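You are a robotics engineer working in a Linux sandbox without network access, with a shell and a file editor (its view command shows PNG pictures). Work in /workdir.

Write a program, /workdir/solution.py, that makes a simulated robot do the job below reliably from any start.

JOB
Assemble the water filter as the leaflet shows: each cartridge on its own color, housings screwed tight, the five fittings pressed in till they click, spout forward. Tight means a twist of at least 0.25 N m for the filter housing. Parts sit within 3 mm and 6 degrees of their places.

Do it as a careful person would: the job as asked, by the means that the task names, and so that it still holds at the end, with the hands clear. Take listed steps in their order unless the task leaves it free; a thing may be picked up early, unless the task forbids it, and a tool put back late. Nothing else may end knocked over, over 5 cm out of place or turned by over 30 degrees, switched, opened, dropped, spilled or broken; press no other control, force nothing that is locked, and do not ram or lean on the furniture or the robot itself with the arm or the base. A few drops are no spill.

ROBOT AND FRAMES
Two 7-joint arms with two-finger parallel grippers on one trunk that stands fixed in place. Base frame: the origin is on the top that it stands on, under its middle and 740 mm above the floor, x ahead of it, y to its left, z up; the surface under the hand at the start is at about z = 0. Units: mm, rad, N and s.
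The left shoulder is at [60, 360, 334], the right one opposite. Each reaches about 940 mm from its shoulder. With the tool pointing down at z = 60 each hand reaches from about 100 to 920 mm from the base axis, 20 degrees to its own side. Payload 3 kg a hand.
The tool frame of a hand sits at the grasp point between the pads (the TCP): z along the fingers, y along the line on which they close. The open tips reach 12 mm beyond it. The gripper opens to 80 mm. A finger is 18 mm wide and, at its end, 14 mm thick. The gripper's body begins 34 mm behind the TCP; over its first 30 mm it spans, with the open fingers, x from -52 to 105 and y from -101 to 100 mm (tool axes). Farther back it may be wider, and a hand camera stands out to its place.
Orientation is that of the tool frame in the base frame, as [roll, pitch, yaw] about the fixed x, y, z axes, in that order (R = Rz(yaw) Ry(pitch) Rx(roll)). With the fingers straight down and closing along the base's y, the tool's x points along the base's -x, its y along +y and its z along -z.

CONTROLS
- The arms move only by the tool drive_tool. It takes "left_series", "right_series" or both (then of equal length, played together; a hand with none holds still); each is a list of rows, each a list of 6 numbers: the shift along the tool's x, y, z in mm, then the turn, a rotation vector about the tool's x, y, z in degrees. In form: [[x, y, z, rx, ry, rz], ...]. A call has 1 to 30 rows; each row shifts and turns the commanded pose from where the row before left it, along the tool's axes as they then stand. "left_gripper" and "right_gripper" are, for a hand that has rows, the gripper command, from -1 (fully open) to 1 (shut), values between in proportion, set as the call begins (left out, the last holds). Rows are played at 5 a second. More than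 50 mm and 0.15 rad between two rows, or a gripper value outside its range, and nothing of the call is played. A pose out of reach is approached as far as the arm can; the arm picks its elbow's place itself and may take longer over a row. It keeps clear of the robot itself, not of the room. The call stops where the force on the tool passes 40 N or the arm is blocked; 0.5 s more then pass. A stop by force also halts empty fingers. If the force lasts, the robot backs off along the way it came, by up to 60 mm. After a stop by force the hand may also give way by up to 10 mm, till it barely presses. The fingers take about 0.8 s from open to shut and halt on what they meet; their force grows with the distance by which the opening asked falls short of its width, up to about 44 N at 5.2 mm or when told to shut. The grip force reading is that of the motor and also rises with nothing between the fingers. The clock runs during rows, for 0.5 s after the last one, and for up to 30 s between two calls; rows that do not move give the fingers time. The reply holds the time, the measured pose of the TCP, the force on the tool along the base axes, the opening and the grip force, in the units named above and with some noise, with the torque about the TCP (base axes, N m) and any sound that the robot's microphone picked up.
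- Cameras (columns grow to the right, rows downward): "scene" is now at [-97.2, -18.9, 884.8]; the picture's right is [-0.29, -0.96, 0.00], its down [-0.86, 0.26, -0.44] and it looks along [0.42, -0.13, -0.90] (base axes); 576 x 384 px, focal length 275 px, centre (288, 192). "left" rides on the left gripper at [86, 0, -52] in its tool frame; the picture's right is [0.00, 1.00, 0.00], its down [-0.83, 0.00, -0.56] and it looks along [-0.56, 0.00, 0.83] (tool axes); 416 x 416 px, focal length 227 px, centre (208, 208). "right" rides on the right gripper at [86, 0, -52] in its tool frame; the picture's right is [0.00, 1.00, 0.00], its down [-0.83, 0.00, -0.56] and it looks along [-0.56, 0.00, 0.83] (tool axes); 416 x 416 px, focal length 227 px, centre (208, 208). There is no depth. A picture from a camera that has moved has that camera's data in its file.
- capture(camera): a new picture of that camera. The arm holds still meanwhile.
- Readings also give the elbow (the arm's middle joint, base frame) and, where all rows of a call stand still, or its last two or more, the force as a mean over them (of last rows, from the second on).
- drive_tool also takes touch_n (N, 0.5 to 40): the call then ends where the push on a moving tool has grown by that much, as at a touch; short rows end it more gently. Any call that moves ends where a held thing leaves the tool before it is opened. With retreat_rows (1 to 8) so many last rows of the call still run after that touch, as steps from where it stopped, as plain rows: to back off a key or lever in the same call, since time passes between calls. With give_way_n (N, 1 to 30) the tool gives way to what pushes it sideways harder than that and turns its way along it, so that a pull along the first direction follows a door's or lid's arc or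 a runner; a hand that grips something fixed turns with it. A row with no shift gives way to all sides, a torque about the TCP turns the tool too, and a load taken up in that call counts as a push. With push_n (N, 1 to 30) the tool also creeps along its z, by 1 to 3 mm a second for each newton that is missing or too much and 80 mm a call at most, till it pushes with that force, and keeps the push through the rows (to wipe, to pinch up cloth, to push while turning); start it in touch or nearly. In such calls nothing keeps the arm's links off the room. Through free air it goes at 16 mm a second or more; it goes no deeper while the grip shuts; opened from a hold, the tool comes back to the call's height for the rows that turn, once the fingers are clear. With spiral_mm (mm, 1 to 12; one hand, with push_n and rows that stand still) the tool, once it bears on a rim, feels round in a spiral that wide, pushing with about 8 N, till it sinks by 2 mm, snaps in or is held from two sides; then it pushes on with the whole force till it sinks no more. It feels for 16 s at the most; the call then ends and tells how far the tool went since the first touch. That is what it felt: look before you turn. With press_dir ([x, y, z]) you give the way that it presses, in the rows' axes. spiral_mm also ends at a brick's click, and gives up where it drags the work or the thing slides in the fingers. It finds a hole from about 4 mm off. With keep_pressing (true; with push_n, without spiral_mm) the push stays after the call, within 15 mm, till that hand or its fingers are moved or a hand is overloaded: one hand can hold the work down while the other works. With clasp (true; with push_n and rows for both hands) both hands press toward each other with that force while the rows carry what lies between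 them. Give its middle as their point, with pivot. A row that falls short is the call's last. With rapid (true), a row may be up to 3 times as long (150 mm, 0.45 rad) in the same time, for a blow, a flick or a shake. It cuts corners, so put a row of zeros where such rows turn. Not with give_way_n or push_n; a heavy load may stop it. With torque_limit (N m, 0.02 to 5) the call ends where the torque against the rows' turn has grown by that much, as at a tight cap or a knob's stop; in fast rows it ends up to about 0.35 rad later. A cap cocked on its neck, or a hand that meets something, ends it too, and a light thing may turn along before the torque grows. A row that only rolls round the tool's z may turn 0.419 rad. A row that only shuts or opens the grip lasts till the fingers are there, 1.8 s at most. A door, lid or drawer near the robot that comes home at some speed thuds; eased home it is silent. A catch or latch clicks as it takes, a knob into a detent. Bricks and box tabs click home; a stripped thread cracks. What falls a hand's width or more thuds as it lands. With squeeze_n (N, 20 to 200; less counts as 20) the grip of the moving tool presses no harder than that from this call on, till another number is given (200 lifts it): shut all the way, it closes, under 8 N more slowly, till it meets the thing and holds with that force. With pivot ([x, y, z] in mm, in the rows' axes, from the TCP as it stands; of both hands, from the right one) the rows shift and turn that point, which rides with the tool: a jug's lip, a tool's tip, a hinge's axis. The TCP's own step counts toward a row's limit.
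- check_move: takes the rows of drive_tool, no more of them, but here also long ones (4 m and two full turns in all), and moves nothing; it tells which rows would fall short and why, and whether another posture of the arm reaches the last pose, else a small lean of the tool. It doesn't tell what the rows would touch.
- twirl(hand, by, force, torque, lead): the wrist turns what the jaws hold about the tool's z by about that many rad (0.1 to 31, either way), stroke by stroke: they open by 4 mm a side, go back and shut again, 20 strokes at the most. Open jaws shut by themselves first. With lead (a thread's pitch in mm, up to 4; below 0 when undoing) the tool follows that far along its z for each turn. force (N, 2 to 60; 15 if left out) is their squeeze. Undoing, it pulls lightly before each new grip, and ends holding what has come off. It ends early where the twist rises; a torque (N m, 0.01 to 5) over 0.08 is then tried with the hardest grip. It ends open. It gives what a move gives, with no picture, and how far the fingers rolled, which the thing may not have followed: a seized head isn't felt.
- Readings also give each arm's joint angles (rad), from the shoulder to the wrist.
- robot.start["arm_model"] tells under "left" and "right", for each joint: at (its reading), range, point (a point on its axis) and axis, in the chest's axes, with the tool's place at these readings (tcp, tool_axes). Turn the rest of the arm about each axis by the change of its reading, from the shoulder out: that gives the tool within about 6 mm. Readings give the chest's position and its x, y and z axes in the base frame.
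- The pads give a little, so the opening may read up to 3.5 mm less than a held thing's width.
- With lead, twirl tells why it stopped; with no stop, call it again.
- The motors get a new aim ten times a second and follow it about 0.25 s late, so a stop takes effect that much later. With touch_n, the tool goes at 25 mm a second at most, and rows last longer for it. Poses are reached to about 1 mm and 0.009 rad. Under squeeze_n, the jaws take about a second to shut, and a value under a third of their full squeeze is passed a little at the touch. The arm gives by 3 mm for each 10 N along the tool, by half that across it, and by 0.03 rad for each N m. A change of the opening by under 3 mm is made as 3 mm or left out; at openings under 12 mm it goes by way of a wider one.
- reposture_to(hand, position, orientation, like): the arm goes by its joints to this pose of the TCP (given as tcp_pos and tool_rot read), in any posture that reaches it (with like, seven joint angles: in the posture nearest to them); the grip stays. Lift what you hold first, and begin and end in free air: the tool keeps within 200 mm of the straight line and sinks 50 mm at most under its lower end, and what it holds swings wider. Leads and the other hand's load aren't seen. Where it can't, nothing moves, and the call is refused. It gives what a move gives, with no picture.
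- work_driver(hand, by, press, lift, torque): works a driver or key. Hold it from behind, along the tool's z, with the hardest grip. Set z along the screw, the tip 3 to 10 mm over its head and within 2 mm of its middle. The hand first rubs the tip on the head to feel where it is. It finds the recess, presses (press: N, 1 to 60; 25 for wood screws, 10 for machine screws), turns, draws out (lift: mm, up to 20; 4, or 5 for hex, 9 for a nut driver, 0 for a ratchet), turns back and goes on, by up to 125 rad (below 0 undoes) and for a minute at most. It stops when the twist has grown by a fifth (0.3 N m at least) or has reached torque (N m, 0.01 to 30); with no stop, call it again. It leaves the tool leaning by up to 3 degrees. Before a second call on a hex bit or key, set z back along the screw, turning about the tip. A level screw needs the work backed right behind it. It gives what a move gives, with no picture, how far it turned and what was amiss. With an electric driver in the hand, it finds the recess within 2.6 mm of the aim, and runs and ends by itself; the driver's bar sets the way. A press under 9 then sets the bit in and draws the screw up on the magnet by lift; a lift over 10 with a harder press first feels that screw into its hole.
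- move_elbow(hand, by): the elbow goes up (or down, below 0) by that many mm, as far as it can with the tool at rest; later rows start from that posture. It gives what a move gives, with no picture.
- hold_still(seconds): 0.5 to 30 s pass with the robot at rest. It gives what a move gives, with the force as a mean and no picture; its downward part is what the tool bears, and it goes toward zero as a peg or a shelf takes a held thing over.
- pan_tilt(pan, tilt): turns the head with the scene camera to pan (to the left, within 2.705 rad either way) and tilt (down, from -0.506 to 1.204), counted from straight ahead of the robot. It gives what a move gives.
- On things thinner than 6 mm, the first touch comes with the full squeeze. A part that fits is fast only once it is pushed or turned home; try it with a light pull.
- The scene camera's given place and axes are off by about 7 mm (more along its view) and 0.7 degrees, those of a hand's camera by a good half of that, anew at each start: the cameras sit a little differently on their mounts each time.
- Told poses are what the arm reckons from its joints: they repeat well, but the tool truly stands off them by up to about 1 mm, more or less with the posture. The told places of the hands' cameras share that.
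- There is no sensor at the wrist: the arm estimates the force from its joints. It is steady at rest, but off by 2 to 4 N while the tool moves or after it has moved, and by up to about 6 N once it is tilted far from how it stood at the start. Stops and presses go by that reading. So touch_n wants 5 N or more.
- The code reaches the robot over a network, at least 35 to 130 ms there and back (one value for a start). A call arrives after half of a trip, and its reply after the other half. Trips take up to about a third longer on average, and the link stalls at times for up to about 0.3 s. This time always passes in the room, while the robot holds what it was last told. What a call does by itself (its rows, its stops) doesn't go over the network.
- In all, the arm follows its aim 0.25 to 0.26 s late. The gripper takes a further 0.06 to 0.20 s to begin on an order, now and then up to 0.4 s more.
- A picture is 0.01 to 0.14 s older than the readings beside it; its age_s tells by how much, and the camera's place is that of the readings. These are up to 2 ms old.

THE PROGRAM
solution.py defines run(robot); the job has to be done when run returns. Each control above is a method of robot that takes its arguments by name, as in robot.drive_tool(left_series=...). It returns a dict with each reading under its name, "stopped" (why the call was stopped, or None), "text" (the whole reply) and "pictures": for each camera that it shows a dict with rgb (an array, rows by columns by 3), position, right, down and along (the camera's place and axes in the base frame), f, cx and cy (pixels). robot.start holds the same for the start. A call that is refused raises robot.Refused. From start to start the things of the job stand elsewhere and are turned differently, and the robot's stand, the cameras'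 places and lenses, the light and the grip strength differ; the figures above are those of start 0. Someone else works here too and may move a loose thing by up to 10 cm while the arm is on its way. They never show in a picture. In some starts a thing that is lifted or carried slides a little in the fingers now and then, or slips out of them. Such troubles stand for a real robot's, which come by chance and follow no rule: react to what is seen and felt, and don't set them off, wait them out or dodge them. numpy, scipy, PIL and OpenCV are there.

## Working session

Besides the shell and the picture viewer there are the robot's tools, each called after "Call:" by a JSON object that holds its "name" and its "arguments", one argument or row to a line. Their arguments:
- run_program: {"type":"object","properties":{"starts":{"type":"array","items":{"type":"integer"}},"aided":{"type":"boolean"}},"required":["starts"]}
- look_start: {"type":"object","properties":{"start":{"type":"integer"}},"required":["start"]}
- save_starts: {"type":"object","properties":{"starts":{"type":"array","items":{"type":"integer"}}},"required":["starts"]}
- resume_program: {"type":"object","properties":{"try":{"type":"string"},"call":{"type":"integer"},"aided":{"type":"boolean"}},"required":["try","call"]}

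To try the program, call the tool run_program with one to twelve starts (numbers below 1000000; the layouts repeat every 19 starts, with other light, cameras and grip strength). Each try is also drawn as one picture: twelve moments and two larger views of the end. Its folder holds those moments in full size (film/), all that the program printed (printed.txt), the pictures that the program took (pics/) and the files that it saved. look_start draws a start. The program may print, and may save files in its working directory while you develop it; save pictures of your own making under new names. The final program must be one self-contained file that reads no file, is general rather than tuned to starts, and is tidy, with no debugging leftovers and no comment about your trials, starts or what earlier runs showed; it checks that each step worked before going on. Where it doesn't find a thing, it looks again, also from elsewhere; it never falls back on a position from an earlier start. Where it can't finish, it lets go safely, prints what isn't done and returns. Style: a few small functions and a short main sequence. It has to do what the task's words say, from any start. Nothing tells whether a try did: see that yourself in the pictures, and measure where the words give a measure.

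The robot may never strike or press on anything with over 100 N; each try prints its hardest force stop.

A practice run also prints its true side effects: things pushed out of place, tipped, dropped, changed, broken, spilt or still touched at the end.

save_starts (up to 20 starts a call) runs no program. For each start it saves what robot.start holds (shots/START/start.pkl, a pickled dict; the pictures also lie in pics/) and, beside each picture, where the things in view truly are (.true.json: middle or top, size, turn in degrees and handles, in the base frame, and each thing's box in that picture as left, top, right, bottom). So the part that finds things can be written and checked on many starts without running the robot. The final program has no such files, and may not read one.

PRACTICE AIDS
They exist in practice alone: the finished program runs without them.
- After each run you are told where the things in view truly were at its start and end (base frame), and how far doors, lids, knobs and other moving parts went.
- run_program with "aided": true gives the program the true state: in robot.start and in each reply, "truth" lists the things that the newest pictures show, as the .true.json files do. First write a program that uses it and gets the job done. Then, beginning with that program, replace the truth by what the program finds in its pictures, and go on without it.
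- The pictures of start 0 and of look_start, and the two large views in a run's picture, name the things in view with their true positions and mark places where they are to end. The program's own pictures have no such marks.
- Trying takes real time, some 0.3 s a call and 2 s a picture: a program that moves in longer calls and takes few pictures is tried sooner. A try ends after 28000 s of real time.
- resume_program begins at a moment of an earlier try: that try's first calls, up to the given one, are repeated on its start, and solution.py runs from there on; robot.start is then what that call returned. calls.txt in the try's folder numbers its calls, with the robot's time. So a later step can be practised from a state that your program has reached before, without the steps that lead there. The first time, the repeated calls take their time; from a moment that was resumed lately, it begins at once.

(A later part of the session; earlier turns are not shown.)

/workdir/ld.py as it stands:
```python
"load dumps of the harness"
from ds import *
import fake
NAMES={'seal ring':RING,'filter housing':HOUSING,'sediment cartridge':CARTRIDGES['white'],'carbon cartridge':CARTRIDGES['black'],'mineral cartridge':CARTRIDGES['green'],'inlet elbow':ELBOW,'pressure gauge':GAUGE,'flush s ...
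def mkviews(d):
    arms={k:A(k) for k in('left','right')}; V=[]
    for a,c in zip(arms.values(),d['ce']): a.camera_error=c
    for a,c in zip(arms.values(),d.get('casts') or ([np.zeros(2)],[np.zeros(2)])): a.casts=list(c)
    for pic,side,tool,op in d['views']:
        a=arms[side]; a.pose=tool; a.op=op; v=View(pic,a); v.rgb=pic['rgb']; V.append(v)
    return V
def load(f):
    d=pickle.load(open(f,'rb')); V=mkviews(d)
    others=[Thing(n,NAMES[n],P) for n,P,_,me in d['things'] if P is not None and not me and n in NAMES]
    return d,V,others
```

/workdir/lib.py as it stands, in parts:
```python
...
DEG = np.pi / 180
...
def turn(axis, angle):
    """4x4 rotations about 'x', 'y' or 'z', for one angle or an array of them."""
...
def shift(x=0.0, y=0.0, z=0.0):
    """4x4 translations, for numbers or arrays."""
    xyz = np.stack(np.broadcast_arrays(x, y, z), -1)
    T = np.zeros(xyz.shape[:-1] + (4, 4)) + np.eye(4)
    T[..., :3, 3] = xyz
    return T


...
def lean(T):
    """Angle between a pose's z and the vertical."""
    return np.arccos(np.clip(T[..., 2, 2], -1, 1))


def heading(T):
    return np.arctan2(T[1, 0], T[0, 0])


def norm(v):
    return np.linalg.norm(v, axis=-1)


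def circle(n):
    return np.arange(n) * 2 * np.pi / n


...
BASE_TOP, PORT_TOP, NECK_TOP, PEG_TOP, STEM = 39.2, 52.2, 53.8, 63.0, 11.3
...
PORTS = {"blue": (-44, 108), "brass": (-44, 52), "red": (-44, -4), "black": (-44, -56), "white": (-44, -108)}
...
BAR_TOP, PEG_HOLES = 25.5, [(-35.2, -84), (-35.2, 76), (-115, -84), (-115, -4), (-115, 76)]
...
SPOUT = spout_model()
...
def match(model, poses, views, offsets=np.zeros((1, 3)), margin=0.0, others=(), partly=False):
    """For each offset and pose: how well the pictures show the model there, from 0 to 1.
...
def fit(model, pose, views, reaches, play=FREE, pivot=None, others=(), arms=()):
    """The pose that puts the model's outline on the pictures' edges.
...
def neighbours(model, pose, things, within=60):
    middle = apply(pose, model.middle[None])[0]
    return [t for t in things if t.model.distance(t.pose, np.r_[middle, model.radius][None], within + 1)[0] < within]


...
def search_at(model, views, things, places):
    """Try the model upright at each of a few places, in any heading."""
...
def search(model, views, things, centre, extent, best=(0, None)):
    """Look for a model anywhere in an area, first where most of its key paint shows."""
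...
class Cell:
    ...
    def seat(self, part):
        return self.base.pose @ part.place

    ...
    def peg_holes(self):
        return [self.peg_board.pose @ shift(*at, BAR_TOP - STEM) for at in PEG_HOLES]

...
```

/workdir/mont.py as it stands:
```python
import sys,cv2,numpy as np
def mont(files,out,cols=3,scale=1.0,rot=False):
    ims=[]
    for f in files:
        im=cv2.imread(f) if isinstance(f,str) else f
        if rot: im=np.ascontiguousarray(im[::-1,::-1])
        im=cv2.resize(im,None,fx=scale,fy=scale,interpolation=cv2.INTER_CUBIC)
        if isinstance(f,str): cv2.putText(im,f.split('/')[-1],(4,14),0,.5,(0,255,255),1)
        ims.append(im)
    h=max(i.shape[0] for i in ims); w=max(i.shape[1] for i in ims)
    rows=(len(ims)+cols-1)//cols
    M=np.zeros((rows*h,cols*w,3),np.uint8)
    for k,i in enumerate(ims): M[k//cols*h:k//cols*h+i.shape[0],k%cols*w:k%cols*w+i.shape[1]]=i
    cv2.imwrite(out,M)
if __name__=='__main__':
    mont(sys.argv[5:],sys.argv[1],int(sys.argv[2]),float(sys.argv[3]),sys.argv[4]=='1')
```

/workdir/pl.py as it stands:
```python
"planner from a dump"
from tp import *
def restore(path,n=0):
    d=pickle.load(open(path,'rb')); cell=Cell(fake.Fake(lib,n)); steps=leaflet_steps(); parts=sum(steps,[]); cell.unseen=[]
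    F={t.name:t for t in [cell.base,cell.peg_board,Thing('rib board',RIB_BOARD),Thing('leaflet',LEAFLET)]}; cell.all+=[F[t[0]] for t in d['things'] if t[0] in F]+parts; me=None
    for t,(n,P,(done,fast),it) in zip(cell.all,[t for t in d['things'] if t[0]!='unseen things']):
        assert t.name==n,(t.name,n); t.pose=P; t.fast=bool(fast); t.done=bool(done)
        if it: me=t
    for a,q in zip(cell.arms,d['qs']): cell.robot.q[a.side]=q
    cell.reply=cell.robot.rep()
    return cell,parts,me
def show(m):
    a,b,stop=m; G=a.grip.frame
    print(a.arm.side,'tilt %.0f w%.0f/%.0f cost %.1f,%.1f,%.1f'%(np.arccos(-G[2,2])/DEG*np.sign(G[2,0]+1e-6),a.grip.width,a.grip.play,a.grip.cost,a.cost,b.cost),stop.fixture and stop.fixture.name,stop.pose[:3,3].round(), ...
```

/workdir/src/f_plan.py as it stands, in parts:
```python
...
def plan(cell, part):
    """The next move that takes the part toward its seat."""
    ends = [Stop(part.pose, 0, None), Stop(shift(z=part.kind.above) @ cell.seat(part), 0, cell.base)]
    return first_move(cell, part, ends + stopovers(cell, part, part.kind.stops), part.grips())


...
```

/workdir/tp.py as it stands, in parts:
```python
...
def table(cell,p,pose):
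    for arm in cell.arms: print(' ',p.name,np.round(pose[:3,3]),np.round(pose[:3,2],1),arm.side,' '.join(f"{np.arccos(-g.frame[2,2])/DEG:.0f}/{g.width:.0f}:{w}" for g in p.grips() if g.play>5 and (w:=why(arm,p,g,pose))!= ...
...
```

```bash
cd /workdir && echo ======67; grep -n "spout\|SETBACK\|lowered\|MOVE" runs/027_start67/out.txt | cut -c1-200 | tail -45; echo; awk '/MOVE filter spout/{f=1} f' runs/027_start67/out.txt | head -30 | cut -c1-220; echo =====63; awk '/MOVE filter spout/{f=1} f' runs/027_start63/out.txt | grep -v survey | tail -30 | cut -c1-220; dmesg 2>/dev/null | tail -5; cat /sys/fs/cgroup/memory.events 2>/dev/null; cat /sys/fs/cgroup/memory.peak /sys/fs/cgroup/memory.max 2>/dev/null; free -m
```

```text
======67
96:  #401 lowered 2.6 [ 1.1 -1.4]
102:#415 t838 MOVE filter housing: right tilt 110 w56/10 cost 0.8,1.2,0.0 rise 56,56 -> None [ 627. -221.   28.] lean 90
105:  #433 lowered 7.1 [0.6 0.6]
107:#440 t877 MOVE filter housing: right tilt -45 w56/10 cost 0.4,0.0,1.8 rise 44,140 -> None [110.  31.   0.] lean 0
110:  #461 lowered 4.8 [1.1 0.4]
112:#469 t929 MOVE filter housing: right tilt 0 w35/10 cost 0.0,1.5,0.0 rise 140,104 -> filter base [335.  65.  50.] lean 0
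116:  #494 lowered 6.8 [-0.4  1. ]
122:#518 t1082 MOVE inlet elbow: left tilt 122 w36/6 cost 7.6,0.0,0.0 rise 56,44 -> None [456. 493.  21.] lean 92
125:  #537 lowered 6.7 [ 0.4 -0.4]
127:#547 t1137 MOVE inlet elbow: left tilt 60 w34/10 cost 0.5,1.0,0.0 rise 44,68 -> peg board [320. -80.  14.] lean 0
131:  #569 lowered 13.8 [ 0.6 -0.1]
134:#584 t1206 MOVE inlet elbow: right tilt -10 w34/10 cost 0.1,1.3,2.9 rise 68,44 -> filter base [261. 265.  41.] lean 0
138:  #610 lowered 11.9 [-0.3  0.5]
143:#635 t1303 MOVE pressure gauge: right tilt 60 w38/10 cost 0.5,1.7,0.0 rise 44,44 -> filter base [260. 204.  41.] lean 0
147:  #661 lowered 14.8 [ 0.1 -0. ]
152:#692 t1407 MOVE flush stopper: left tilt -83 w34/6 cost 7.4,0.7,0.6 rise 44,44 -> None [444. 529.  17.] lean 82
155:  #715 lowered 8.0 [0.5 0.3]
157:#724 t1467 MOVE flush stopper: left tilt -45 w22/10 cost 0.4,0.1,3.8 rise 44,44 -> filter base [261. 148.  41.] lean 0
161:  #746 lowered 5.0 [-0.5 -0.7]
166:#780 t1570 MOVE tap knob: right tilt 45 w29/10 cost 0.4,1.2,0.0 rise 44,44 -> filter base [260.  98.  41.] lean 0
170:  #810 lowered 14.4 [0.2 0.2]
174: #840 see filter spout 0.55 at [ 295. -234.   73.] lean 3 hd -11 err [ 1.2  4.  -1. ] tilt 2 yaw 0 
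175:#840 t1688 MOVE filter spout: left tilt -15 w9/10 cost 0.1,0.3,0.9 rise 56,56 -> filter base [260.  46.  41.] lean 0
176: #845 refit filter spout 0.39>0.40 by [-1.6  0.4  0. ] 0.0deg; at [ 294. -234.   73.] lean 3 hd -11 err [-0.5  4.4 -1. ] tilt 2 yaw 0
179:  #858 lowered 11.0 [-0.3  0.3]
183: #869 see filter spout 0.61 at [237.  36. 102.] lean 1 hd 18 err [ 0.8 -0.7  0.1] tilt 0 yaw 17 
184:  #869 SETBACK it has snapped in askew
185:filter spout: it has snapped in askew
189: #893 see filter spout 0.65 at [236.  39. 101.] lean 0 hd 17 err [ 0.3  1.8 -1.2] tilt 0 yaw 17 
190:  #893 SETBACK it has snapped in askew
191:filter spout: it has snapped in askew
195: #916 see filter spout 0.61 at [237.  36. 102.] lean 1 hd 18 err [ 0.8 -0.7 -0.2] tilt 0 yaw 17 
196:  #916 SETBACK it has snapped in askew
197:filter spout: it has snapped in askew
201: #940 see filter spout 0.64 at [236.  38. 102.] lean 1 hd 18 err [ 0.3  1.2 -0.4] tilt 0 yaw 17 
202:  #940 SETBACK it has snapped in askew
203:filter spout: it has snapped in askew
207: #963 see filter spout 0.61 at [237.  37. 102.] lean 0 hd 17 err [ 0.5 -0.2 -0.1] tilt 0 yaw 17 
208:  #963 SETBACK it has snapped in askew
209:filter spout: it has snapped in askew
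213: #987 see filter spout 0.66 at [236.  39. 101.] lean 1 hd 18 err [ 0.2  1.7 -0.5] tilt 0 yaw 17 
214:  #987 SETBACK it has snapped in askew
215:filter spout: it has snapped in askew
218:  #1002 SETBACK a step of the leaflet could not be finished
220:Not done: filter spout

#840 t1688 MOVE filter spout: left tilt -15 w9/10 cost 0.1,0.3,0.9 rise 56,56 -> filter base [260.  46.  41.] lean 0
 #845 refit filter spout 0.39>0.40 by [-1.6  0.4  0. ] 0.0deg; at [ 294. -234.   73.] lean 3 hd -11 err [-0.5  4.4 -1. ] tilt 2 yaw 0
 #855 refit filter base 0.33>0.62 by [ 0.4 -2.2  0. ] 0.3deg; at [305. 152.  32.] lean 0 hd 0 err [-0.5 -0.2 -0.5] tilt 0 yaw 0
  #858 t1715 drive l [259.9  44.  143.2] F [-1.  1. -2.] op 9.6 stopped in row 9: touch
  #858 lowered 11.0 [-0.3  0.3]
  #859 t1732 drive20 l [255.1  42.7 133.2] F [3. 2. 5.] op 9.6 the left went: [-5.5, -0.8, -1.6]
  #860 t1735 drive22 l [258.4  43.1 132.1] F [ 4. 10. 22.] op 9.6 heard: snap
 #869 refit filter base 0.42>0.56 by [-0.3 -2.7  0. ] 0.2deg; at [304. 151.  32.] lean 0 hd -0 err [-0.1  0.3 -0.5] tilt 0 yaw 0
 #869 see filter spout 0.61 at [237.  36. 102.] lean 1 hd 18 err [ 0.8 -0.7  0.1] tilt 0 yaw 17 
  #869 SETBACK it has snapped in askew
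filter spout: it has snapped in askew
 #884 survey filter base 0.30 [303. 152.  32.] lean 0 
 #884 survey peg board 0.43 [ 355. -153.   13.] lean 0 
 #893 refit filter base 0.34>0.53 by [1.1 2.8 0. ] 0.0deg; at [304. 155.  32.] lean 0 hd -0 err [ 0.4  4.  -0.5] tilt 0 yaw 0
 #893 see filter spout 0.65 at [236.  39. 101.] lean 0 hd 17 err [ 0.3  1.8 -1.2] tilt 0 yaw 17 
  #893 SETBACK it has snapped in askew
filter spout: it has snapped in askew
 #908 survey filter base 0.31 [303. 152.  32.] lean 0 
 #908 survey peg board 0.44 [ 355. -153.   13.] lean 0 
 #916 refit filter base 0.54>0.57 by [ 0.4 -0.7  0. ] 0.0deg; at [304. 151.  32.] lean 0 hd -0 err [-0.3  0.3 -0.5] tilt 0 yaw 0
 #916 see filter spout 0.61 at [237.  36. 102.] lean 1 hd 18 err [ 0.8 -0.7 -0.2] tilt 0 yaw 17 
  #916 SETBACK it has snapped in askew
filter spout: it has snapped in askew
 #931 survey filter base 0.31 [303. 153.  32.] lean 0 
 #931 survey peg board 0.44 [ 355. -153.   13.] lean 0 
 #940 refit filter base 0.36>0.52 by [1.3 2.2 0. ] 0.1deg; at [305. 155.  32.] lean 0 hd -1 err [ 0.5  3.9 -0.5] tilt 0 yaw 0
 #940 see filter spout 0.64 at [236.  38. 102.] lean 1 hd 18 err [ 0.3  1.2 -0.4] tilt 0 yaw 17 
  #940 SETBACK it has snapped in askew
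filter spout: it has snapped in askew
 #955 survey filter base 0.30 [303. 152.  32.] lean 0 
=====63
  #906 t1789 drive l [449.1 503.   23.6] F [-1.  2.  2.] op 25.3 stopped in row 8: touch
  #906 lowered 6.9 [ 0.1 -0.2]
 #918 see flush stopper 0.83 at [451. 498.  20.] lean 82 err [-0.2 -0.4 -0.5] tilt 82 
#918 t1808 MOVE flush stopper: left tilt -45 w22/10 cost 0.4,0.0,3.8 rise 44,44 -> filter base [261. 146.  41.] lean 0
 #922 refit flush stopper 0.79>0.88 by [ 0.2 -0.5  0. ] 0.0deg; at [451. 497.  20.] lean 82 err [ 0.  -0.9 -0.5] tilt 82
 #938 refit filter base 0.12>0.36 by [ 2.6 -0.7  0. ] 0.3deg; at [307. 149.  32.] lean 0 hd 0 err [ 1.5  1.3 -0.5] tilt 0 yaw 0
  #941 t1847 drive l [254.9 140.8  68.9] F [-1. -2.  1.] op 20.6 heard: snap stopped in row 14: touch
  #941 lowered 3.9 [-0.3 -0.3]
 #961 refit filter base 0.33>0.44 by [ 1.8 -0.5 -0. ] 0.4deg; at [307. 149.  31.] lean 0 hd -0 err [ 0.7  1.5 -0.5] tilt 0 yaw 0
 #961 see flush stopper 0.79 at [263. 146.  58.] lean 0 err [0.7 1.2 1. ] tilt 0 
 #976 see tap knob 0.48 at [ 362. -169.   25.] lean 90 err [-0.4  1.4 -0.4] tilt 90 
#976 t1913 MOVE tap knob: left tilt -45 w29/10 cost 0.4,0.0,2.7 rise 44,44 -> filter base [261.  94.  41.] lean 0
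 #979 refit tap knob 0.44>0.54 by [-0.5 -0.8  0. ] 0.0deg; at [ 361. -169.   25.] lean 90 err [-0.9  0.6 -0.4] tilt 90
 #996 refit filter base 0.20>0.39 by [ 1.7 -0.4  0. ] 0.1deg; at [307. 150.  32.] lean 0 hd -0 err [ 0.7  1.6 -0.5] tilt 0 yaw 0
  #999 t1956 drive l [260.5  91.1  75.9] F [-1. -2.  1.] op 28.3 stopped in row 9: touch
  #999 lowered 13.4 [ 0.4 -0.5]
  #1000 t1960 drive20 l [259.9  91.6  66.3] F [ 1. -3.  3.] op 28.3 the left went: [-0.4, 0.5, -9.6] heard: snap stopped in row 8: sank/held
 #1020 refit filter base 0.38>0.42 by [ 1.  -0.5  0. ] 0.2deg; at [306. 149.  32.] lean 0 hd -0 err [-0.   1.5 -0.5] tilt 0 yaw 0
 #1020 see tap knob 0.69 at [262.  94.  57.] lean 0 err [ 0.6  0.6 -0.1] tilt 0 
 #1032 see filter spout 0.56 at [222. -63.  75.] lean 1 hd -37 err [3.9 2.1 1.1] tilt 3 yaw -30 
#1032 t2014 MOVE filter spout: left tilt -15 w9/10 cost 0.1,0.3,0.7 rise 56,56 -> filter base [261.  42.  41.] lean 0
 #1036 refit filter spout 0.20>0.55 by [-2.1 -0.8  0. ] 0.0deg; at [220. -64.  75.] lean 1 hd -37 err [1.8 1.2 1.1] tilt 3 yaw -30
 #1044 refit filter base 0.44>0.60 by [ 0.1 -1.6  0. ] 0.2deg; at [305. 148.  32.] lean 0 hd -0 err [-1.   0.4 -0.5] tilt 0 yaw 0
  #1047 t2041 drive l [260.6  40.3 136.8] F [-2.  3.  2.] op 9.6 stopped in row 14: touch
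  #1047 lowered 4.7 [-0.1 -0.3]
  #1048 t2043 drive22 l [261.6  40.5 135.6] F [-4.  8. 20.] op 9.6 heard: snap
 #1057 refit filter base 0.54>0.56 by [ 0.3 -1.5  0. ] 0.2deg; at [305. 149.  32.] lean 0 hd -0 err [ 0.3  0.5 -0.5] tilt 0 yaw 0
 #1057 see filter spout 0.65 at [237.  39. 101.] lean 0 hd 5 err [ 0.3 -0.3 -0.9] tilt 0 yaw 5 
The water filter is assembled.
END t2065 real 3029 cpu 349
               total        used        free      shared  buff/cache   available
Mem:            3984         314        3740          13         107        3670
Swap:              0           0           0
```

```bash
cd /workdir && ls runs/027_start66/v01[678]* runs/027_start66/v02[01]*; python3 mont.py v/m.jpg 3 0.7 0 runs/027_start66/v0165.jpg runs/027_start66/v0175.jpg runs/027_start66/v0183.jpg
```

```text
runs/027_start66/v0165.jpg
runs/027_start66/v0173.jpg
runs/027_start66/v0175.jpg
runs/027_start66/v0183.jpg
runs/027_start66/v0200.jpg
runs/027_start66/v0202.jpg
runs/027_start66/v0204.jpg
runs/027_start66/v0207.jpg
runs/027_start66/v0211.jpg
```

View /workdir/v/m.jpg

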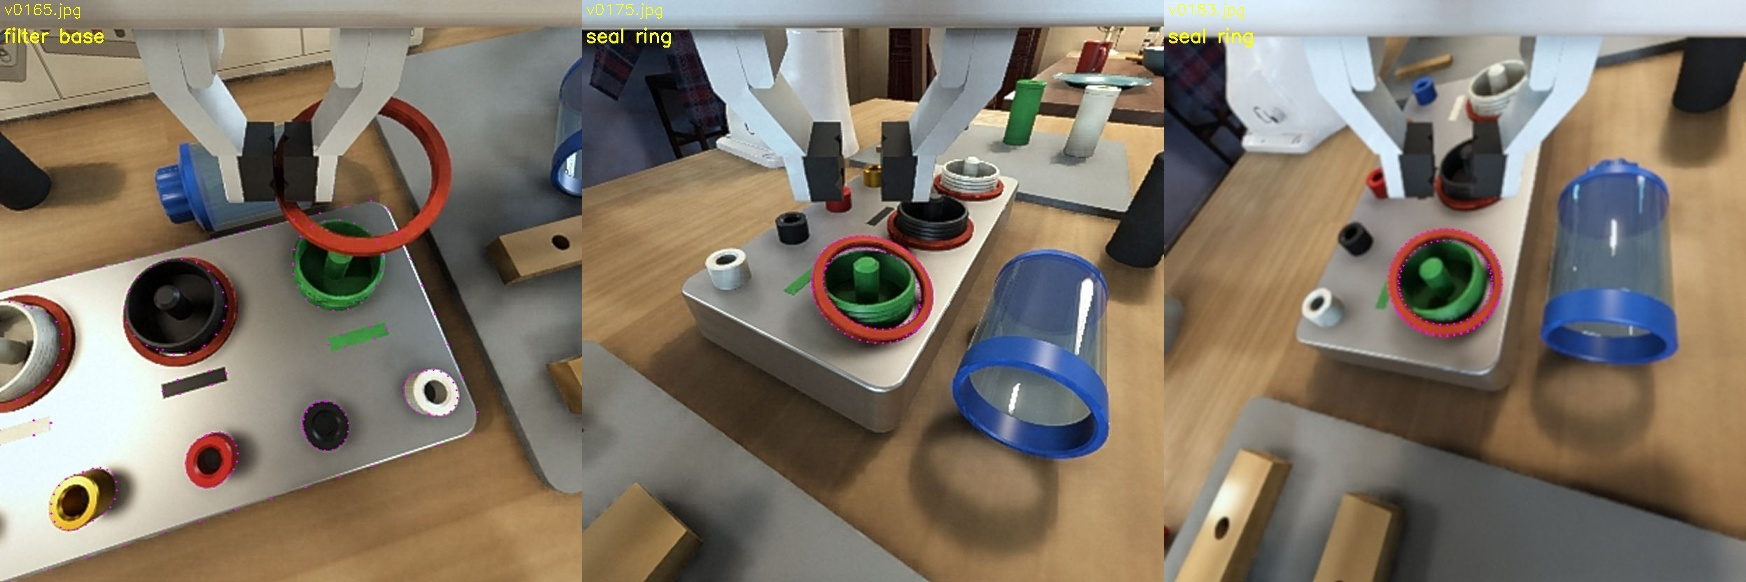

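```bash
cd /workdir && grep -h "see filter spout" runs/02[3-7]_*/out.txt | grep "lean [0-9] " | python3 -c "
import sys,re
E=[]
for l in sys.stdin:
    m=re.search(r'spout (\S+) at.*hd (\S+) err.*yaw (\S+)',l)
    if m: E.append(((float(m[2])-float(m[3])+180)%360-180,float(m[1])))
import collections
print(len(E),sorted(collections.Counter(abs(e) for e,s in E).items())); print([x for x in E if abs(x[0])>3])"; ls runs/027_start67/v08[2-5]* runs/027_start63/v10[2-4]*
```

```text
82 [(0.0, 31), (1.0, 41), (2.0, 7), (3.0, 1), (7.0, 1), (11.0, 1)]
[(-7.0, 0.56), (-11.0, 0.55)]
runs/027_start63/v1020.jpg
runs/027_start63/v1023.jpg
runs/027_start63/v1026.jpg
runs/027_start63/v1032.jpg
runs/027_start63/v1036.jpg
runs/027_start63/v1044.jpg
runs/027_start67/v0821.jpg
runs/027_start67/v0825.jpg
runs/027_start67/v0829.jpg
runs/027_start67/v0836.jpg
runs/027_start67/v0840.jpg
runs/027_start67/v0845.jpg
runs/027_start67/v0855.jpg
```

```bash
cd /workdir && python3 mont.py v/m.jpg 5 0.48 0 runs/027_start67/v08{29,36,40,45,55}.jpg runs/027_start63/v10{23,26,32,36,44}.jpg
```

```text
(no output)
```

View /workdir/v/m.jpg

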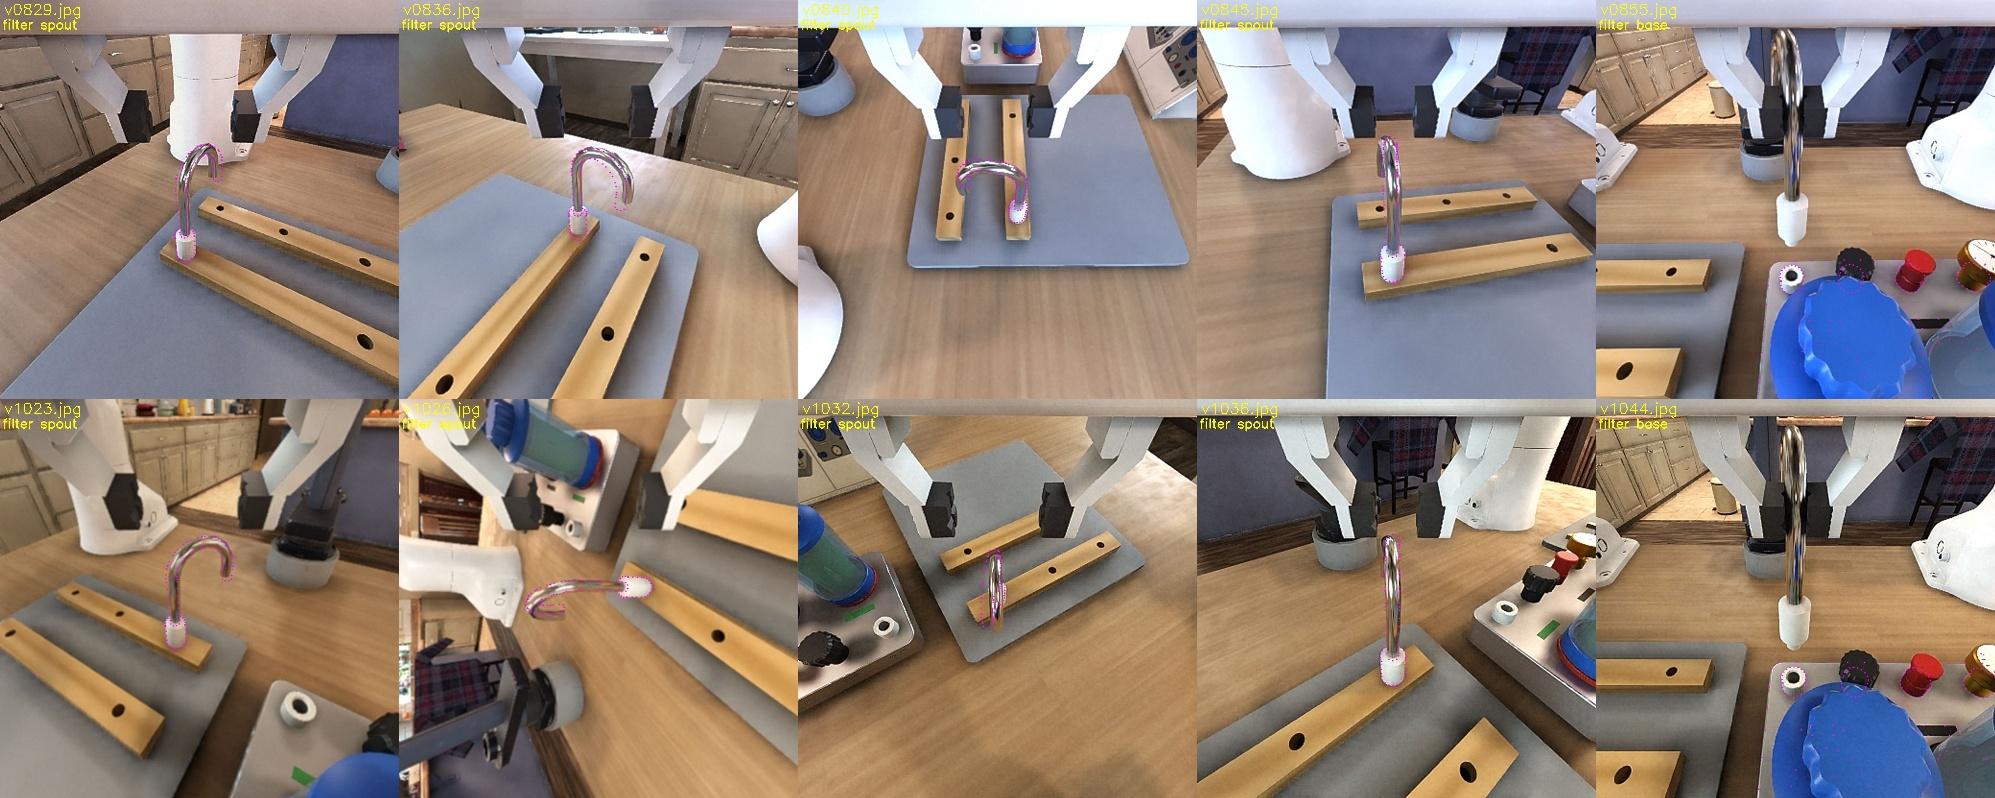

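```bash
cd /workdir && export OMP_NUM_THREADS=1; cat > st_snap.py <<'EOF'
import glob,re,collections
S=collections.defaultdict(collections.Counter); H=collections.defaultdict(list)
for f in sorted(glob.glob('runs/02[3-9]_*/out.txt')+glob.glob('runs/03*/out.txt')):
    cur=None; spiral=False; sn=False
    for l in open(f):
        m=re.search(r'(?:MOVE|REFASTEN) \w+ (\w+)',l)
        if m: cur=m[1]; spiral=False; how=l.split()[2]+(re.search(r'tilt \S+',l)[0] if 'tilt' in l else '')
        if 'went' in l: spiral=re.search(r'went: (\[.*?\])',l)[1]
        if 'snap' in l and 'heard' in l:
            S[cur][l.split()[2]+('s' if 'went' in l else '')]+=1; sn=True
        m=re.search(r'see \w+ (elbow|spout).* hd (\S+) .*yaw (\S+)',l)
        if m and sn and m[1]==cur: H[cur].append((f[5:16],how,m[2],m[3],spiral))
        if ' see ' in l: sn=False
for k,v in S.items(): print(k,dict(v))
for k,v in H.items():
    print(k)
    for x in v: print('  ',*x)
EOF
python3 st_snap.py
cat > tsp.py <<'EOF'
"heading of upright spouts/elbows from dumps"
from ld import *
import glob,sys
np.set_printoptions(precision=1,suppress=True,linewidth=200)
def old(model, views, things, places): return search_at(model,views,things,places)
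def multi(model, views, things, places, offs=(0,-9,9),reaches=(4,2,1)):
    poses = np.array([place @ turn("z", a) for place in places for a in circle(1 if model.round else 36)])
    pose = poses[match(model, poses, views, margin=2.5)[0].argmax()]
    near = neighbours(model, pose, things); sway = 0.02 * (model is SPOUT); R=[]
    for a in offs:
        P = fit(model, pose@turn('z',a*DEG), views, reaches, (3, 3, 1.5, sway, sway, 0.3), shift(*pose[:3, 3]), near)
        R.append((match(model, P[None], views, others=near)[0, 0], P))
    return R
for f in sorted(glob.glob('runs/02[5-7]_*/b*.pkl')):
    d=pickle.load(open(f,'rb'))
    if d['name']!='filter spout' or len(d['views'])!=3 or d['result'] is None or lean(d['result'])>.2: continue
    t=[t for t in d['truth'] if t['name']==d['name']]
    if not t: continue
    d,V,others=load(f); T={o.name:o for o in others}
    places=[T['peg board'].pose@shift(*at,BAR_TOP-STEM) for at in PEG_HOLES]+[T['filter base'].pose@shift(*PORTS['white'],PORT_TOP-STEM)]
    places=[p for p in places if norm(p[:2,3]-d['result'][:2,3])<20]
    if not places: continue
    e=lambda P:(heading(P)/DEG-t[0]['yaw']-90+180)%360-180
    print(f[5:],'was %.1f'%e(d['result']),' | '.join('%.2f %.1f'%(s,e(P)) for s,P in multi(SPOUT,V,others,places)),flush=True)
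EOF
python3 tsp.py
```

```text
elbow {'drive20s': 15, 'drive22': 14, 'drive30': 3}
gauge {'drive20s': 18, 'drive22': 13}
stopper {'drive20s': 23, 'drive22': 8, 'drive': 1}
knob {'drive22': 11, 'drive20s': 18, 'drive30': 1}
spout {'drive22': 26, 'drive8s': 1, 'drive20s': 1}
elbow
   023_start21 MOVEtilt -10 90 0 [0.1, -1.7, -10.4]
   023_start22 MOVEtilt -10 88 -2 False
   023_start24 MOVEtilt -10 90 -1 [-0.1, -0.9, -9.0]
   023_start29 MOVEtilt -10 90 -1 [1.7, -1.5, -10.9]
   023_start31 MOVEtilt -10 88 -2 False
   023_start32 MOVEtilt 45 88 -2 [-1.5, -1.0, -11.1]
   023_start33 MOVEtilt 32 87 -3 [2.4, -0.6, -10.9]
   023_start35 MOVEtilt -10 91 0 [-0.1, 0.3, -9.5]
   023_start36 REFASTEN 91 0 False
   023_start37 MOVEtilt 32 90 0 [-0.1, 1.3, -10.1]
   026_start38 MOVEtilt -10 99 10 [1.5, -1.2, -10.0]
   026_start39 MOVEtilt -10 88 -2 False
   026_start42 MOVEtilt 45 92 2 [-2.0, 1.2, -11.3]
   026_start44 MOVEtilt -10 91 0 False
   026_start45 MOVEtilt -10 91 0 False
   026_start46 MOVEtilt -10 88 -4 [-0.4, 1.3, -11.2]
   026_start47 MOVEtilt -10 92 1 [2.9, 1.2, -12.8]
   026_start49 MOVEtilt 32 89 0 [-1.3, 3.0, -11.9]
   026_start53 MOVEtilt -10 90 0 False
   026_start54 MOVEtilt -10 92 1 [-0.3, 0.4, -9.6]
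   026_start55 MOVEtilt -10 92 2 [-0.3, -0.1, -9.5]
   026_start56 MOVEtilt 32 90 -1 [0.1, 1.5, -10.4]
   027_start57 REFASTEN 88 -2 False
   027_start60 MOVEtilt -10 89 0 [0.8, 0.6, -8.8]
   027_start61 MOVEtilt 32 90 0 False
   027_start62 MOVEtilt -20 88 -1 False
   027_start63 MOVEtilt -10 91 2 False
   027_start64 MOVEtilt -10 92 3 False
   027_start65 MOVEtilt -10 88 -2 [2.6, 0.7, -11.9]
   027_start67 MOVEtilt -10 93 0 [-0.6, -0.6, -1.0]
   027_start68 MOVEtilt 32 90 0 [-2.7, 0.3, -10.7]
spout
   023_start21 MOVEtilt -15 1 -1 False
   023_start22 MOVEtilt -15 -1 0 False
   023_start24 MOVEtilt -15 1 0 False
   023_start29 MOVEtilt -15 1 0 False
   023_start31 MOVEtilt -15 -0 1 False
   023_start32 MOVEtilt 0 -1 0 False
   023_start33 MOVEtilt 0 -2 -2 False
   023_start37 MOVEtilt 0 3 2 False
   024_start35 MOVEtilt 75 13 16 [-1.2, 0.9, -2.2]
   025_start35 MOVEtilt 0 -1 -1 False
   026_start39 MOVEtilt -15 -1 -2 False
   026_start42 MOVEtilt 0 0 0 False
   026_start44 MOVEtilt -15 1 1 False
   026_start45 MOVEtilt -15 -1 0 False
   026_start46 MOVEtilt -15 -0 0 False
   026_start49 MOVEtilt -15 -3 -1 False
   026_start54 MOVEtilt 0 3 4 [1.8, 0.8, -12.5]
   026_start55 MOVEtilt 0 1 0 False
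   026_start56 MOVEtilt 0 -0 0 False
   027_start59 MOVEtilt -15 1 0 False
   027_start60 MOVEtilt -15 1 2 False
   027_start61 MOVEtilt 0 0 0 False
   027_start62 MOVEtilt -15 -2 -1 False
   027_start63 MOVEtilt -15 5 5 False
   027_start64 MOVEtilt -15 1 1 False
   027_start65 MOVEtilt -15 -0 1 False
   027_start67 MOVEtilt -15 18 17 [-5.5, -0.8, -1.6]
   027_start68 MOVEtilt -15 -2 -1 False
025_start35/b0046.pkl was 1.2 0.41 1.2 | 0.33 -9.3 | 0.37 -0.3
025_start35/b0079.pkl was 0.3 0.47 0.3 | 0.39 -8.0 | 0.38 9.0
026_start38/b0537.pkl was 0.5 0.39 0.5 | 0.29 -11.9 | 0.33 8.9
026_start39/b0735.pkl was 0.5 0.46 0.5 | 0.41 -9.0 | 0.32 8.9
026_start39/b0874.pkl was 0.7 0.52 0.7 | 0.44 -6.9 | 0.46 8.9
026_start39/b0905.pkl was 0.5 0.44 0.5 | 0.38 -5.2 | 0.39 4.6
026_start42/b0856.pkl was 0.6 0.45 0.6 | 0.36 -9.9 | 0.33 8.4
026_start42/b0885.pkl was 0.3 0.44 0.3 | 0.41 -4.1 | 0.36 8.0
026_start44/b0684.pkl was -0.2 0.48 -0.2 | 0.41 -11.4 | 0.36 8.6
026_start44/b1069.pkl was 0.1 0.53 0.1 | 0.46 -8.3 | 0.42 11.3
026_start44/b1098.pkl was -0.4 0.45 -0.4 | 0.40 -7.8 | 0.38 6.2
026_start45/b0970.pkl was -0.6 0.42 -0.6 | 0.34 -10.3 | 0.36 8.2
026_start45/b0996.pkl was -1.3 0.45 -1.3 | 0.36 -10.6 | 0.42 2.7
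026_start46/b1093.pkl was -0.8 0.45 -0.8 | 0.37 -14.0 | 0.38 5.0
026_start46/b1120.pkl was -0.1 0.47 -0.1 | 0.40 -7.4 | 0.41 7.6
026_start49/b0732.pkl was 0.7 0.46 0.7 | 0.46 0.1 | 0.36 15.3
026_start49/b0767.pkl was -1.6 0.42 -1.6 | 0.34 -10.0 | 0.38 6.0
026_start53/b0906.pkl was -0.1 0.45 -0.1 | 0.37 -9.5 | 0.37 11.2
026_start53/b1024.pkl was 0.7 0.46 0.7 | 0.36 -8.6 | 0.38 7.0
026_start54/b1032.pkl was 0.7 0.34 0.7 | 0.28 -7.5 | 0.30 9.4
026_start54/b1062.pkl was -0.2 0.36 -0.2 | 0.31 -6.1 | 0.29 8.9
026_start54/b1092.pkl was -0.6 0.47 -0.6 | 0.39 -10.9 | 0.39 6.4
026_start55/b0886.pkl was 0.9 0.43 0.9 | 0.40 -5.3 | 0.36 12.9
026_start55/b0916.pkl was -1.0 0.45 -1.0 | 0.34 -9.3 | 0.33 6.3
026_start55/b0945.pkl was 0.6 0.48 0.6 | 0.38 -9.9 | 0.40 6.8
026_start56/b0950.pkl was -1.4 0.44 -1.4 | 0.36 -10.4 | 0.36 9.6
026_start56/b0978.pkl was -0.2 0.46 -0.2 | 0.41 -8.3 | 0.37 6.9
027_start57/b0500.pkl was 0.1 0.43 0.1 | 0.34 -11.5 | 0.37 8.4
027_start57/b0956.pkl was -1.2 0.41 -1.2 | 0.30 -2.9 | 0.38 2.4
027_start57/b0988.pkl was 0.4 0.45 0.4 | 0.39 -6.8 | 0.40 4.4
027_start57/b1020.pkl was 0.4 0.44 0.4 | 0.39 -6.6 | 0.36 7.8
027_start57/b1051.pkl was 0.3 0.46 0.3 | 0.39 -6.9 | 0.41 5.9
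027_start57/b1083.pkl was -0.1 0.45 -0.1 | 0.40 -7.3 | 0.36 8.1
027_start57/b1115.pkl was 0.5 0.47 0.5 | 0.38 -8.4 | 0.41 4.7
027_start59/b0906.pkl was -0.1 0.44 -0.1 | 0.38 -8.7 | 0.38 5.8
027_start59/b0934.pkl was 1.1 0.44 1.1 | 0.41 -4.6 | 0.41 5.3
027_start60/b0843.pkl was -1.8 0.45 -1.8 | 0.36 -12.1 | 0.37 6.0
027_start60/b0871.pkl was -1.4 0.46 -1.4 | 0.38 -13.7 | 0.46 1.5
027_start61/b1115.pkl was 0.1 0.40 0.1 | 0.31 -9.6 | 0.28 7.2
027_start61/b1144.pkl was 0.2 0.43 0.2 | 0.39 -9.4 | 0.40 4.0
027_start62/b0854.pkl was -1.0 0.46 -1.0 | 0.38 -10.7 | 0.37 6.4
027_start62/b0883.pkl was -0.9 0.44 -0.9 | 0.41 -7.8 | 0.41 6.1
027_start63/b0649.pkl was -0.3 0.48 -0.3 | 0.43 -10.2 | 0.40 11.8
027_start63/b1032.pkl was -6.8 0.36 -6.8 | 0.31 -14.5 | 0.41 0.5
027_start63/b1057.pkl was -0.3 0.45 -0.3 | 0.45 -3.4 | 0.39 10.3
027_start64/b0947.pkl was -1.2 0.46 -1.2 | 0.45 -2.6 | 0.31 7.8
027_start64/b0974.pkl was 0.2 0.44 0.2 | 0.37 -12.5 | 0.44 0.5
027_start65/b0763.pkl was -1.2 0.35 -1.2 | 0.30 -11.7 | 0.34 3.7
027_start65/b0789.pkl was -1.2 0.43 -1.2 | 0.35 -10.3 | 0.39 6.9
027_start67/b0840.pkl was -10.8 0.35 -10.8 | 0.31 -20.9 | 0.41 -1.2
027_start67/b0869.pkl was 0.5 0.41 0.5 | 0.37 -4.7 | 0.34 10.3
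027_start67/b0893.pkl was 0.5 0.45 0.5 | 0.39 -7.1 | 0.37 9.2
027_start67/b0916.pkl was 0.7 0.41 0.7 | 0.39 -5.5 | 0.37 8.3
027_start67/b0940.pkl was 1.0 0.44 1.0 | 0.43 -2.6 | 0.38 11.7
027_start67/b0963.pkl was -0.1 0.41 -0.1 | 0.37 -7.6 | 0.36 9.2
027_start67/b0987.pkl was 1.2 0.46 1.2 | 0.38 -8.0 | 0.40 11.5
027_start68/b0870.pkl was -0.1 0.39 -0.1 | 0.33 -12.3 | 0.39 1.7
027_start68/b0904.pkl was -0.6 0.42 -0.6 | 0.35 -9.3 | 0.34 7.6
```

```bash
cd /workdir && export OMP_NUM_THREADS=1; sed -n 105,122p runs/027_start57/out.txt | cut -c1-200; ls runs/027_start57/p*.pkl | tail -9; cat > t.py <<'EOF'
from pl import *
np.set_printoptions(precision=1,suppress=True,linewidth=200)
cell,parts,me=restore('runs/027_start57/p0956.pkl',0)
print(me.pose, pickle.load(open('runs/027_start57/p0956.pkl','rb'))['tried'])
table(cell,me,me.pose)
print(cell.peg_holes()[0][:3,3],[h[:3,3] for h in cell.peg_holes()])
table(cell,me,cell.seat(me))
import time; t=time.time()
try: show(plan(cell,me))
except Setback as e: print(e)
print(time.time()-t)
EOF
python3 t.py
```

```text
 #445 refit filter housing 0.21>0.41 by [ 3.9 -0.8  0. ] 0.0deg; at [353. 150.  62.] lean 0 err [ 1.7 -0.2 -0.5] tilt 0
 #457 refit filter base 0.48>0.72 by [1.5 0.3 0. ] 0.3deg; at [ 256. -150.   32.] lean 0 hd 0 err [ 0.4 -0.9 -0.5] tilt 0 yaw 0
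  #460 t918 drive l [ 286.3 -235.1  153.6] F [ 1.  1. -0.] op 35.1 stopped in row 9: touch
  #460 lowered 2.8 [-0.2  0.7]
  #461 t934 drive10 l [ 282.2 -234.2  153.4] F [ 0.  8. 11.] op 35.1 the left went: [-4.1, 0.9, 0.0]
  #462 t986 twirl l [ 282.3 -234.5  148.2] F [0. 0. 1.] op 54.3 fingers rolled: 12.776 strokes: 6 stopped: the twist at the wrist rose to the torque asked for
 #469 refit filter base 0.28>0.35 by [-1.   2.2  0. ] 0.4deg; at [ 254. -148.   32.] lean 0 hd -1 err [-0.1  0.  -0.5] tilt 0 yaw -1
 #469 see filter housing 0.72 at [ 283. -234.   95.] lean 0 err [ 0.3 -0.2 -0.9] tilt 0 
 #485 see inlet elbow 0.56 at [ 227. -453.   19.] lean 90 hd 87 err [ 0.2 -0.5 -0. ] tilt 90 yaw -1 
 #500 see filter spout 0.63 at [ 244. -540.   74.] lean 2 hd 0 err [-0.2  0.4  0.1] tilt 2 yaw 0 
#500 t1051 MOVE filter spout: right tilt 75 w9/10 cost 1.3,0.0,1.2 rise 68,68 -> peg board [ 189. -380.   14.] lean 0
 #505 refit filter spout 0.55>0.59 by [0.7 0.3 0. ] 0.0deg; at [ 245. -539.   74.] lean 2 hd 0 err [0.5 0.7 0.1] tilt 2 yaw 0
 #518 refit peg board 0.30>0.31 by [-1.2 -0.3 -0. ] 0.3deg; at [ 303. -456.   13.] lean 0 hd -0 err [-2.2 -0.8 -0.3] tilt 0 yaw 0
  #521 t1084 drive r [ 189.6 -379.9   94.2] F [3. 1. 3.] op 8.6 stopped in row 15: touch
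  #521 lowered 3.0 [ 1.3 -0.6]
 #534 see inlet elbow 0.63 at [ 227. -451.   19.] lean 90 hd 88 err [ 0.1  0.7 -0. ] tilt 90 yaw -1 
#534 t1102 MOVE inlet elbow: right tilt 90 w18/10 cost 2.8,2.1,0.0 rise 56,44 -> None [408. 172.  19.] lean 90
 #540 refit inlet elbow 0.58>0.68 by [0.  0.9 0. ] 0.0deg; at [ 227. -450.   19.] lean 90 hd 88 err [ 0.1  1.6 -0. ] tilt 90 yaw -1
runs/027_start57/p0810.pkl
runs/027_start57/p0868.pkl
runs/027_start57/p0901.pkl
runs/027_start57/p0956.pkl
runs/027_start57/p0988.pkl
runs/027_start57/p1020.pkl
runs/027_start57/p1051.pkl
runs/027_start57/p1083.pkl
runs/027_start57/p1115.pkl
[[   0.5    0.9   -0.   186.5]
 [  -0.9    0.5   -0.  -378.6]
 [   0.     0.     1.    12.3]
 [   0.     0.     0.     1. ]] [array([[  -0.3,   -0. ,   -1. ,  266.7],
       [  -0. ,    1. ,    0. , -539.7],
       [   1. ,    0. ,   -0.3,   94.2],
       [   0. ,    0. ,    0. ,    1. ]])]
  filter spout [ 186. -379.   12.] [-0. -0.  1.] left 30/9:pedestal-11 15/9:pedestal-26 0/9:pedestal-42 15/9:pedestal-60 30/9:pedestal-77 30/9:pedestal-77 15/9:pedestal-60 0/9:pedestal-42 15/9:pedestal-26 30/9:pedestal-11 60/9:pedestal-89 45/9:pedestal-87 45/9:pedestal0 60/9:ik 75/9:ik 55/19:board-3 55/19:pedestal-97 65/19:base-12 65/19:pedestal-104 60/9:pedestal-104 60/9:board-6 60/9:own-2 60/9:pedestal-104 75/9:housing-3 75/9:pedestal-111
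  filter spout [ 186. -379.   12.] [-0. -0.  1.] right 30/9:pedestal-11 15/9:pedestal-26 0/9:pedestal-42 15/9:pedestal-60 30/9:pedestal-77 30/9:pedestal-77 15/9:pedestal-60 0/9:pedestal-42 15/9:pedestal-26 30/9:pedestal-11 60/9:pedestal-89 45/9:pedestal-87 45/9:pedestal0 60/9:rise 75/9:rise 55/19:board-3 55/19:pedestal-97 65/19:base-12 65/19:pedestal-104 60/9:pedestal-104 60/9:board-6 60/9:own-2 60/9:pedestal-104 75/9:housing-3 75/9:pedestal-111
[ 268.9 -539.5   14.2] [array([ 268.9, -539.5,   14.2]), array([ 268.8, -379.5,   14.2]), array([ 189.1, -539.6,   14.2]), array([ 189. , -459.6,   14.2]), array([ 189. , -379.6,   14.2])]
  filter spout [ 209. -256.   41.] [0. 0. 1.] left 30/9:housing-6 15/9:OK0.4 0/9:OK0.2 15/9:own-1 30/9:pedestal-10 30/9:pedestal-10 15/9:own-1 0/9:OK0.1 15/9:OK0.2 30/9:housing-9 75/9:pedestal-48 60/9:pedestal-40 45/9:pedestal-27 45/9:housing-23 60/9:housing-31 75/9:housing-40 55/19:pedestal-39 55/19:housing-35 55/19:housing-35 55/19:pedestal-39 65/19:housing-42 65/19:pedestal-41 75/9:pedestal-42 75/9:housing-43 60/9:pedestal-41 60/9:housing-31 60/9:housing-31 60/9:pedestal-41 75/9:housing-43 75/9:pedestal-42
  filter spout [ 209. -256.   41.] [0. 0. 1.] right 30/9:housing-6 15/9:ik 0/9:rise 15/9:own-1 30/9:pedestal-10 30/9:pedestal-10 15/9:own-1 0/9:rise 15/9:ik 30/9:housing-9 75/9:pedestal-48 60/9:pedestal-40 45/9:pedestal-27 45/9:housing-23 60/9:housing-31 75/9:housing-40 55/19:pedestal-39 55/19:housing-35 55/19:housing-35 55/19:pedestal-39 65/19:housing-42 65/19:pedestal-41 75/9:pedestal-42 75/9:housing-43 60/9:pedestal-41 60/9:housing-31 60/9:housing-31 60/9:pedestal-41 75/9:housing-43 75/9:pedestal-42
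no way of gripping it was found
0.7717471122741699
```

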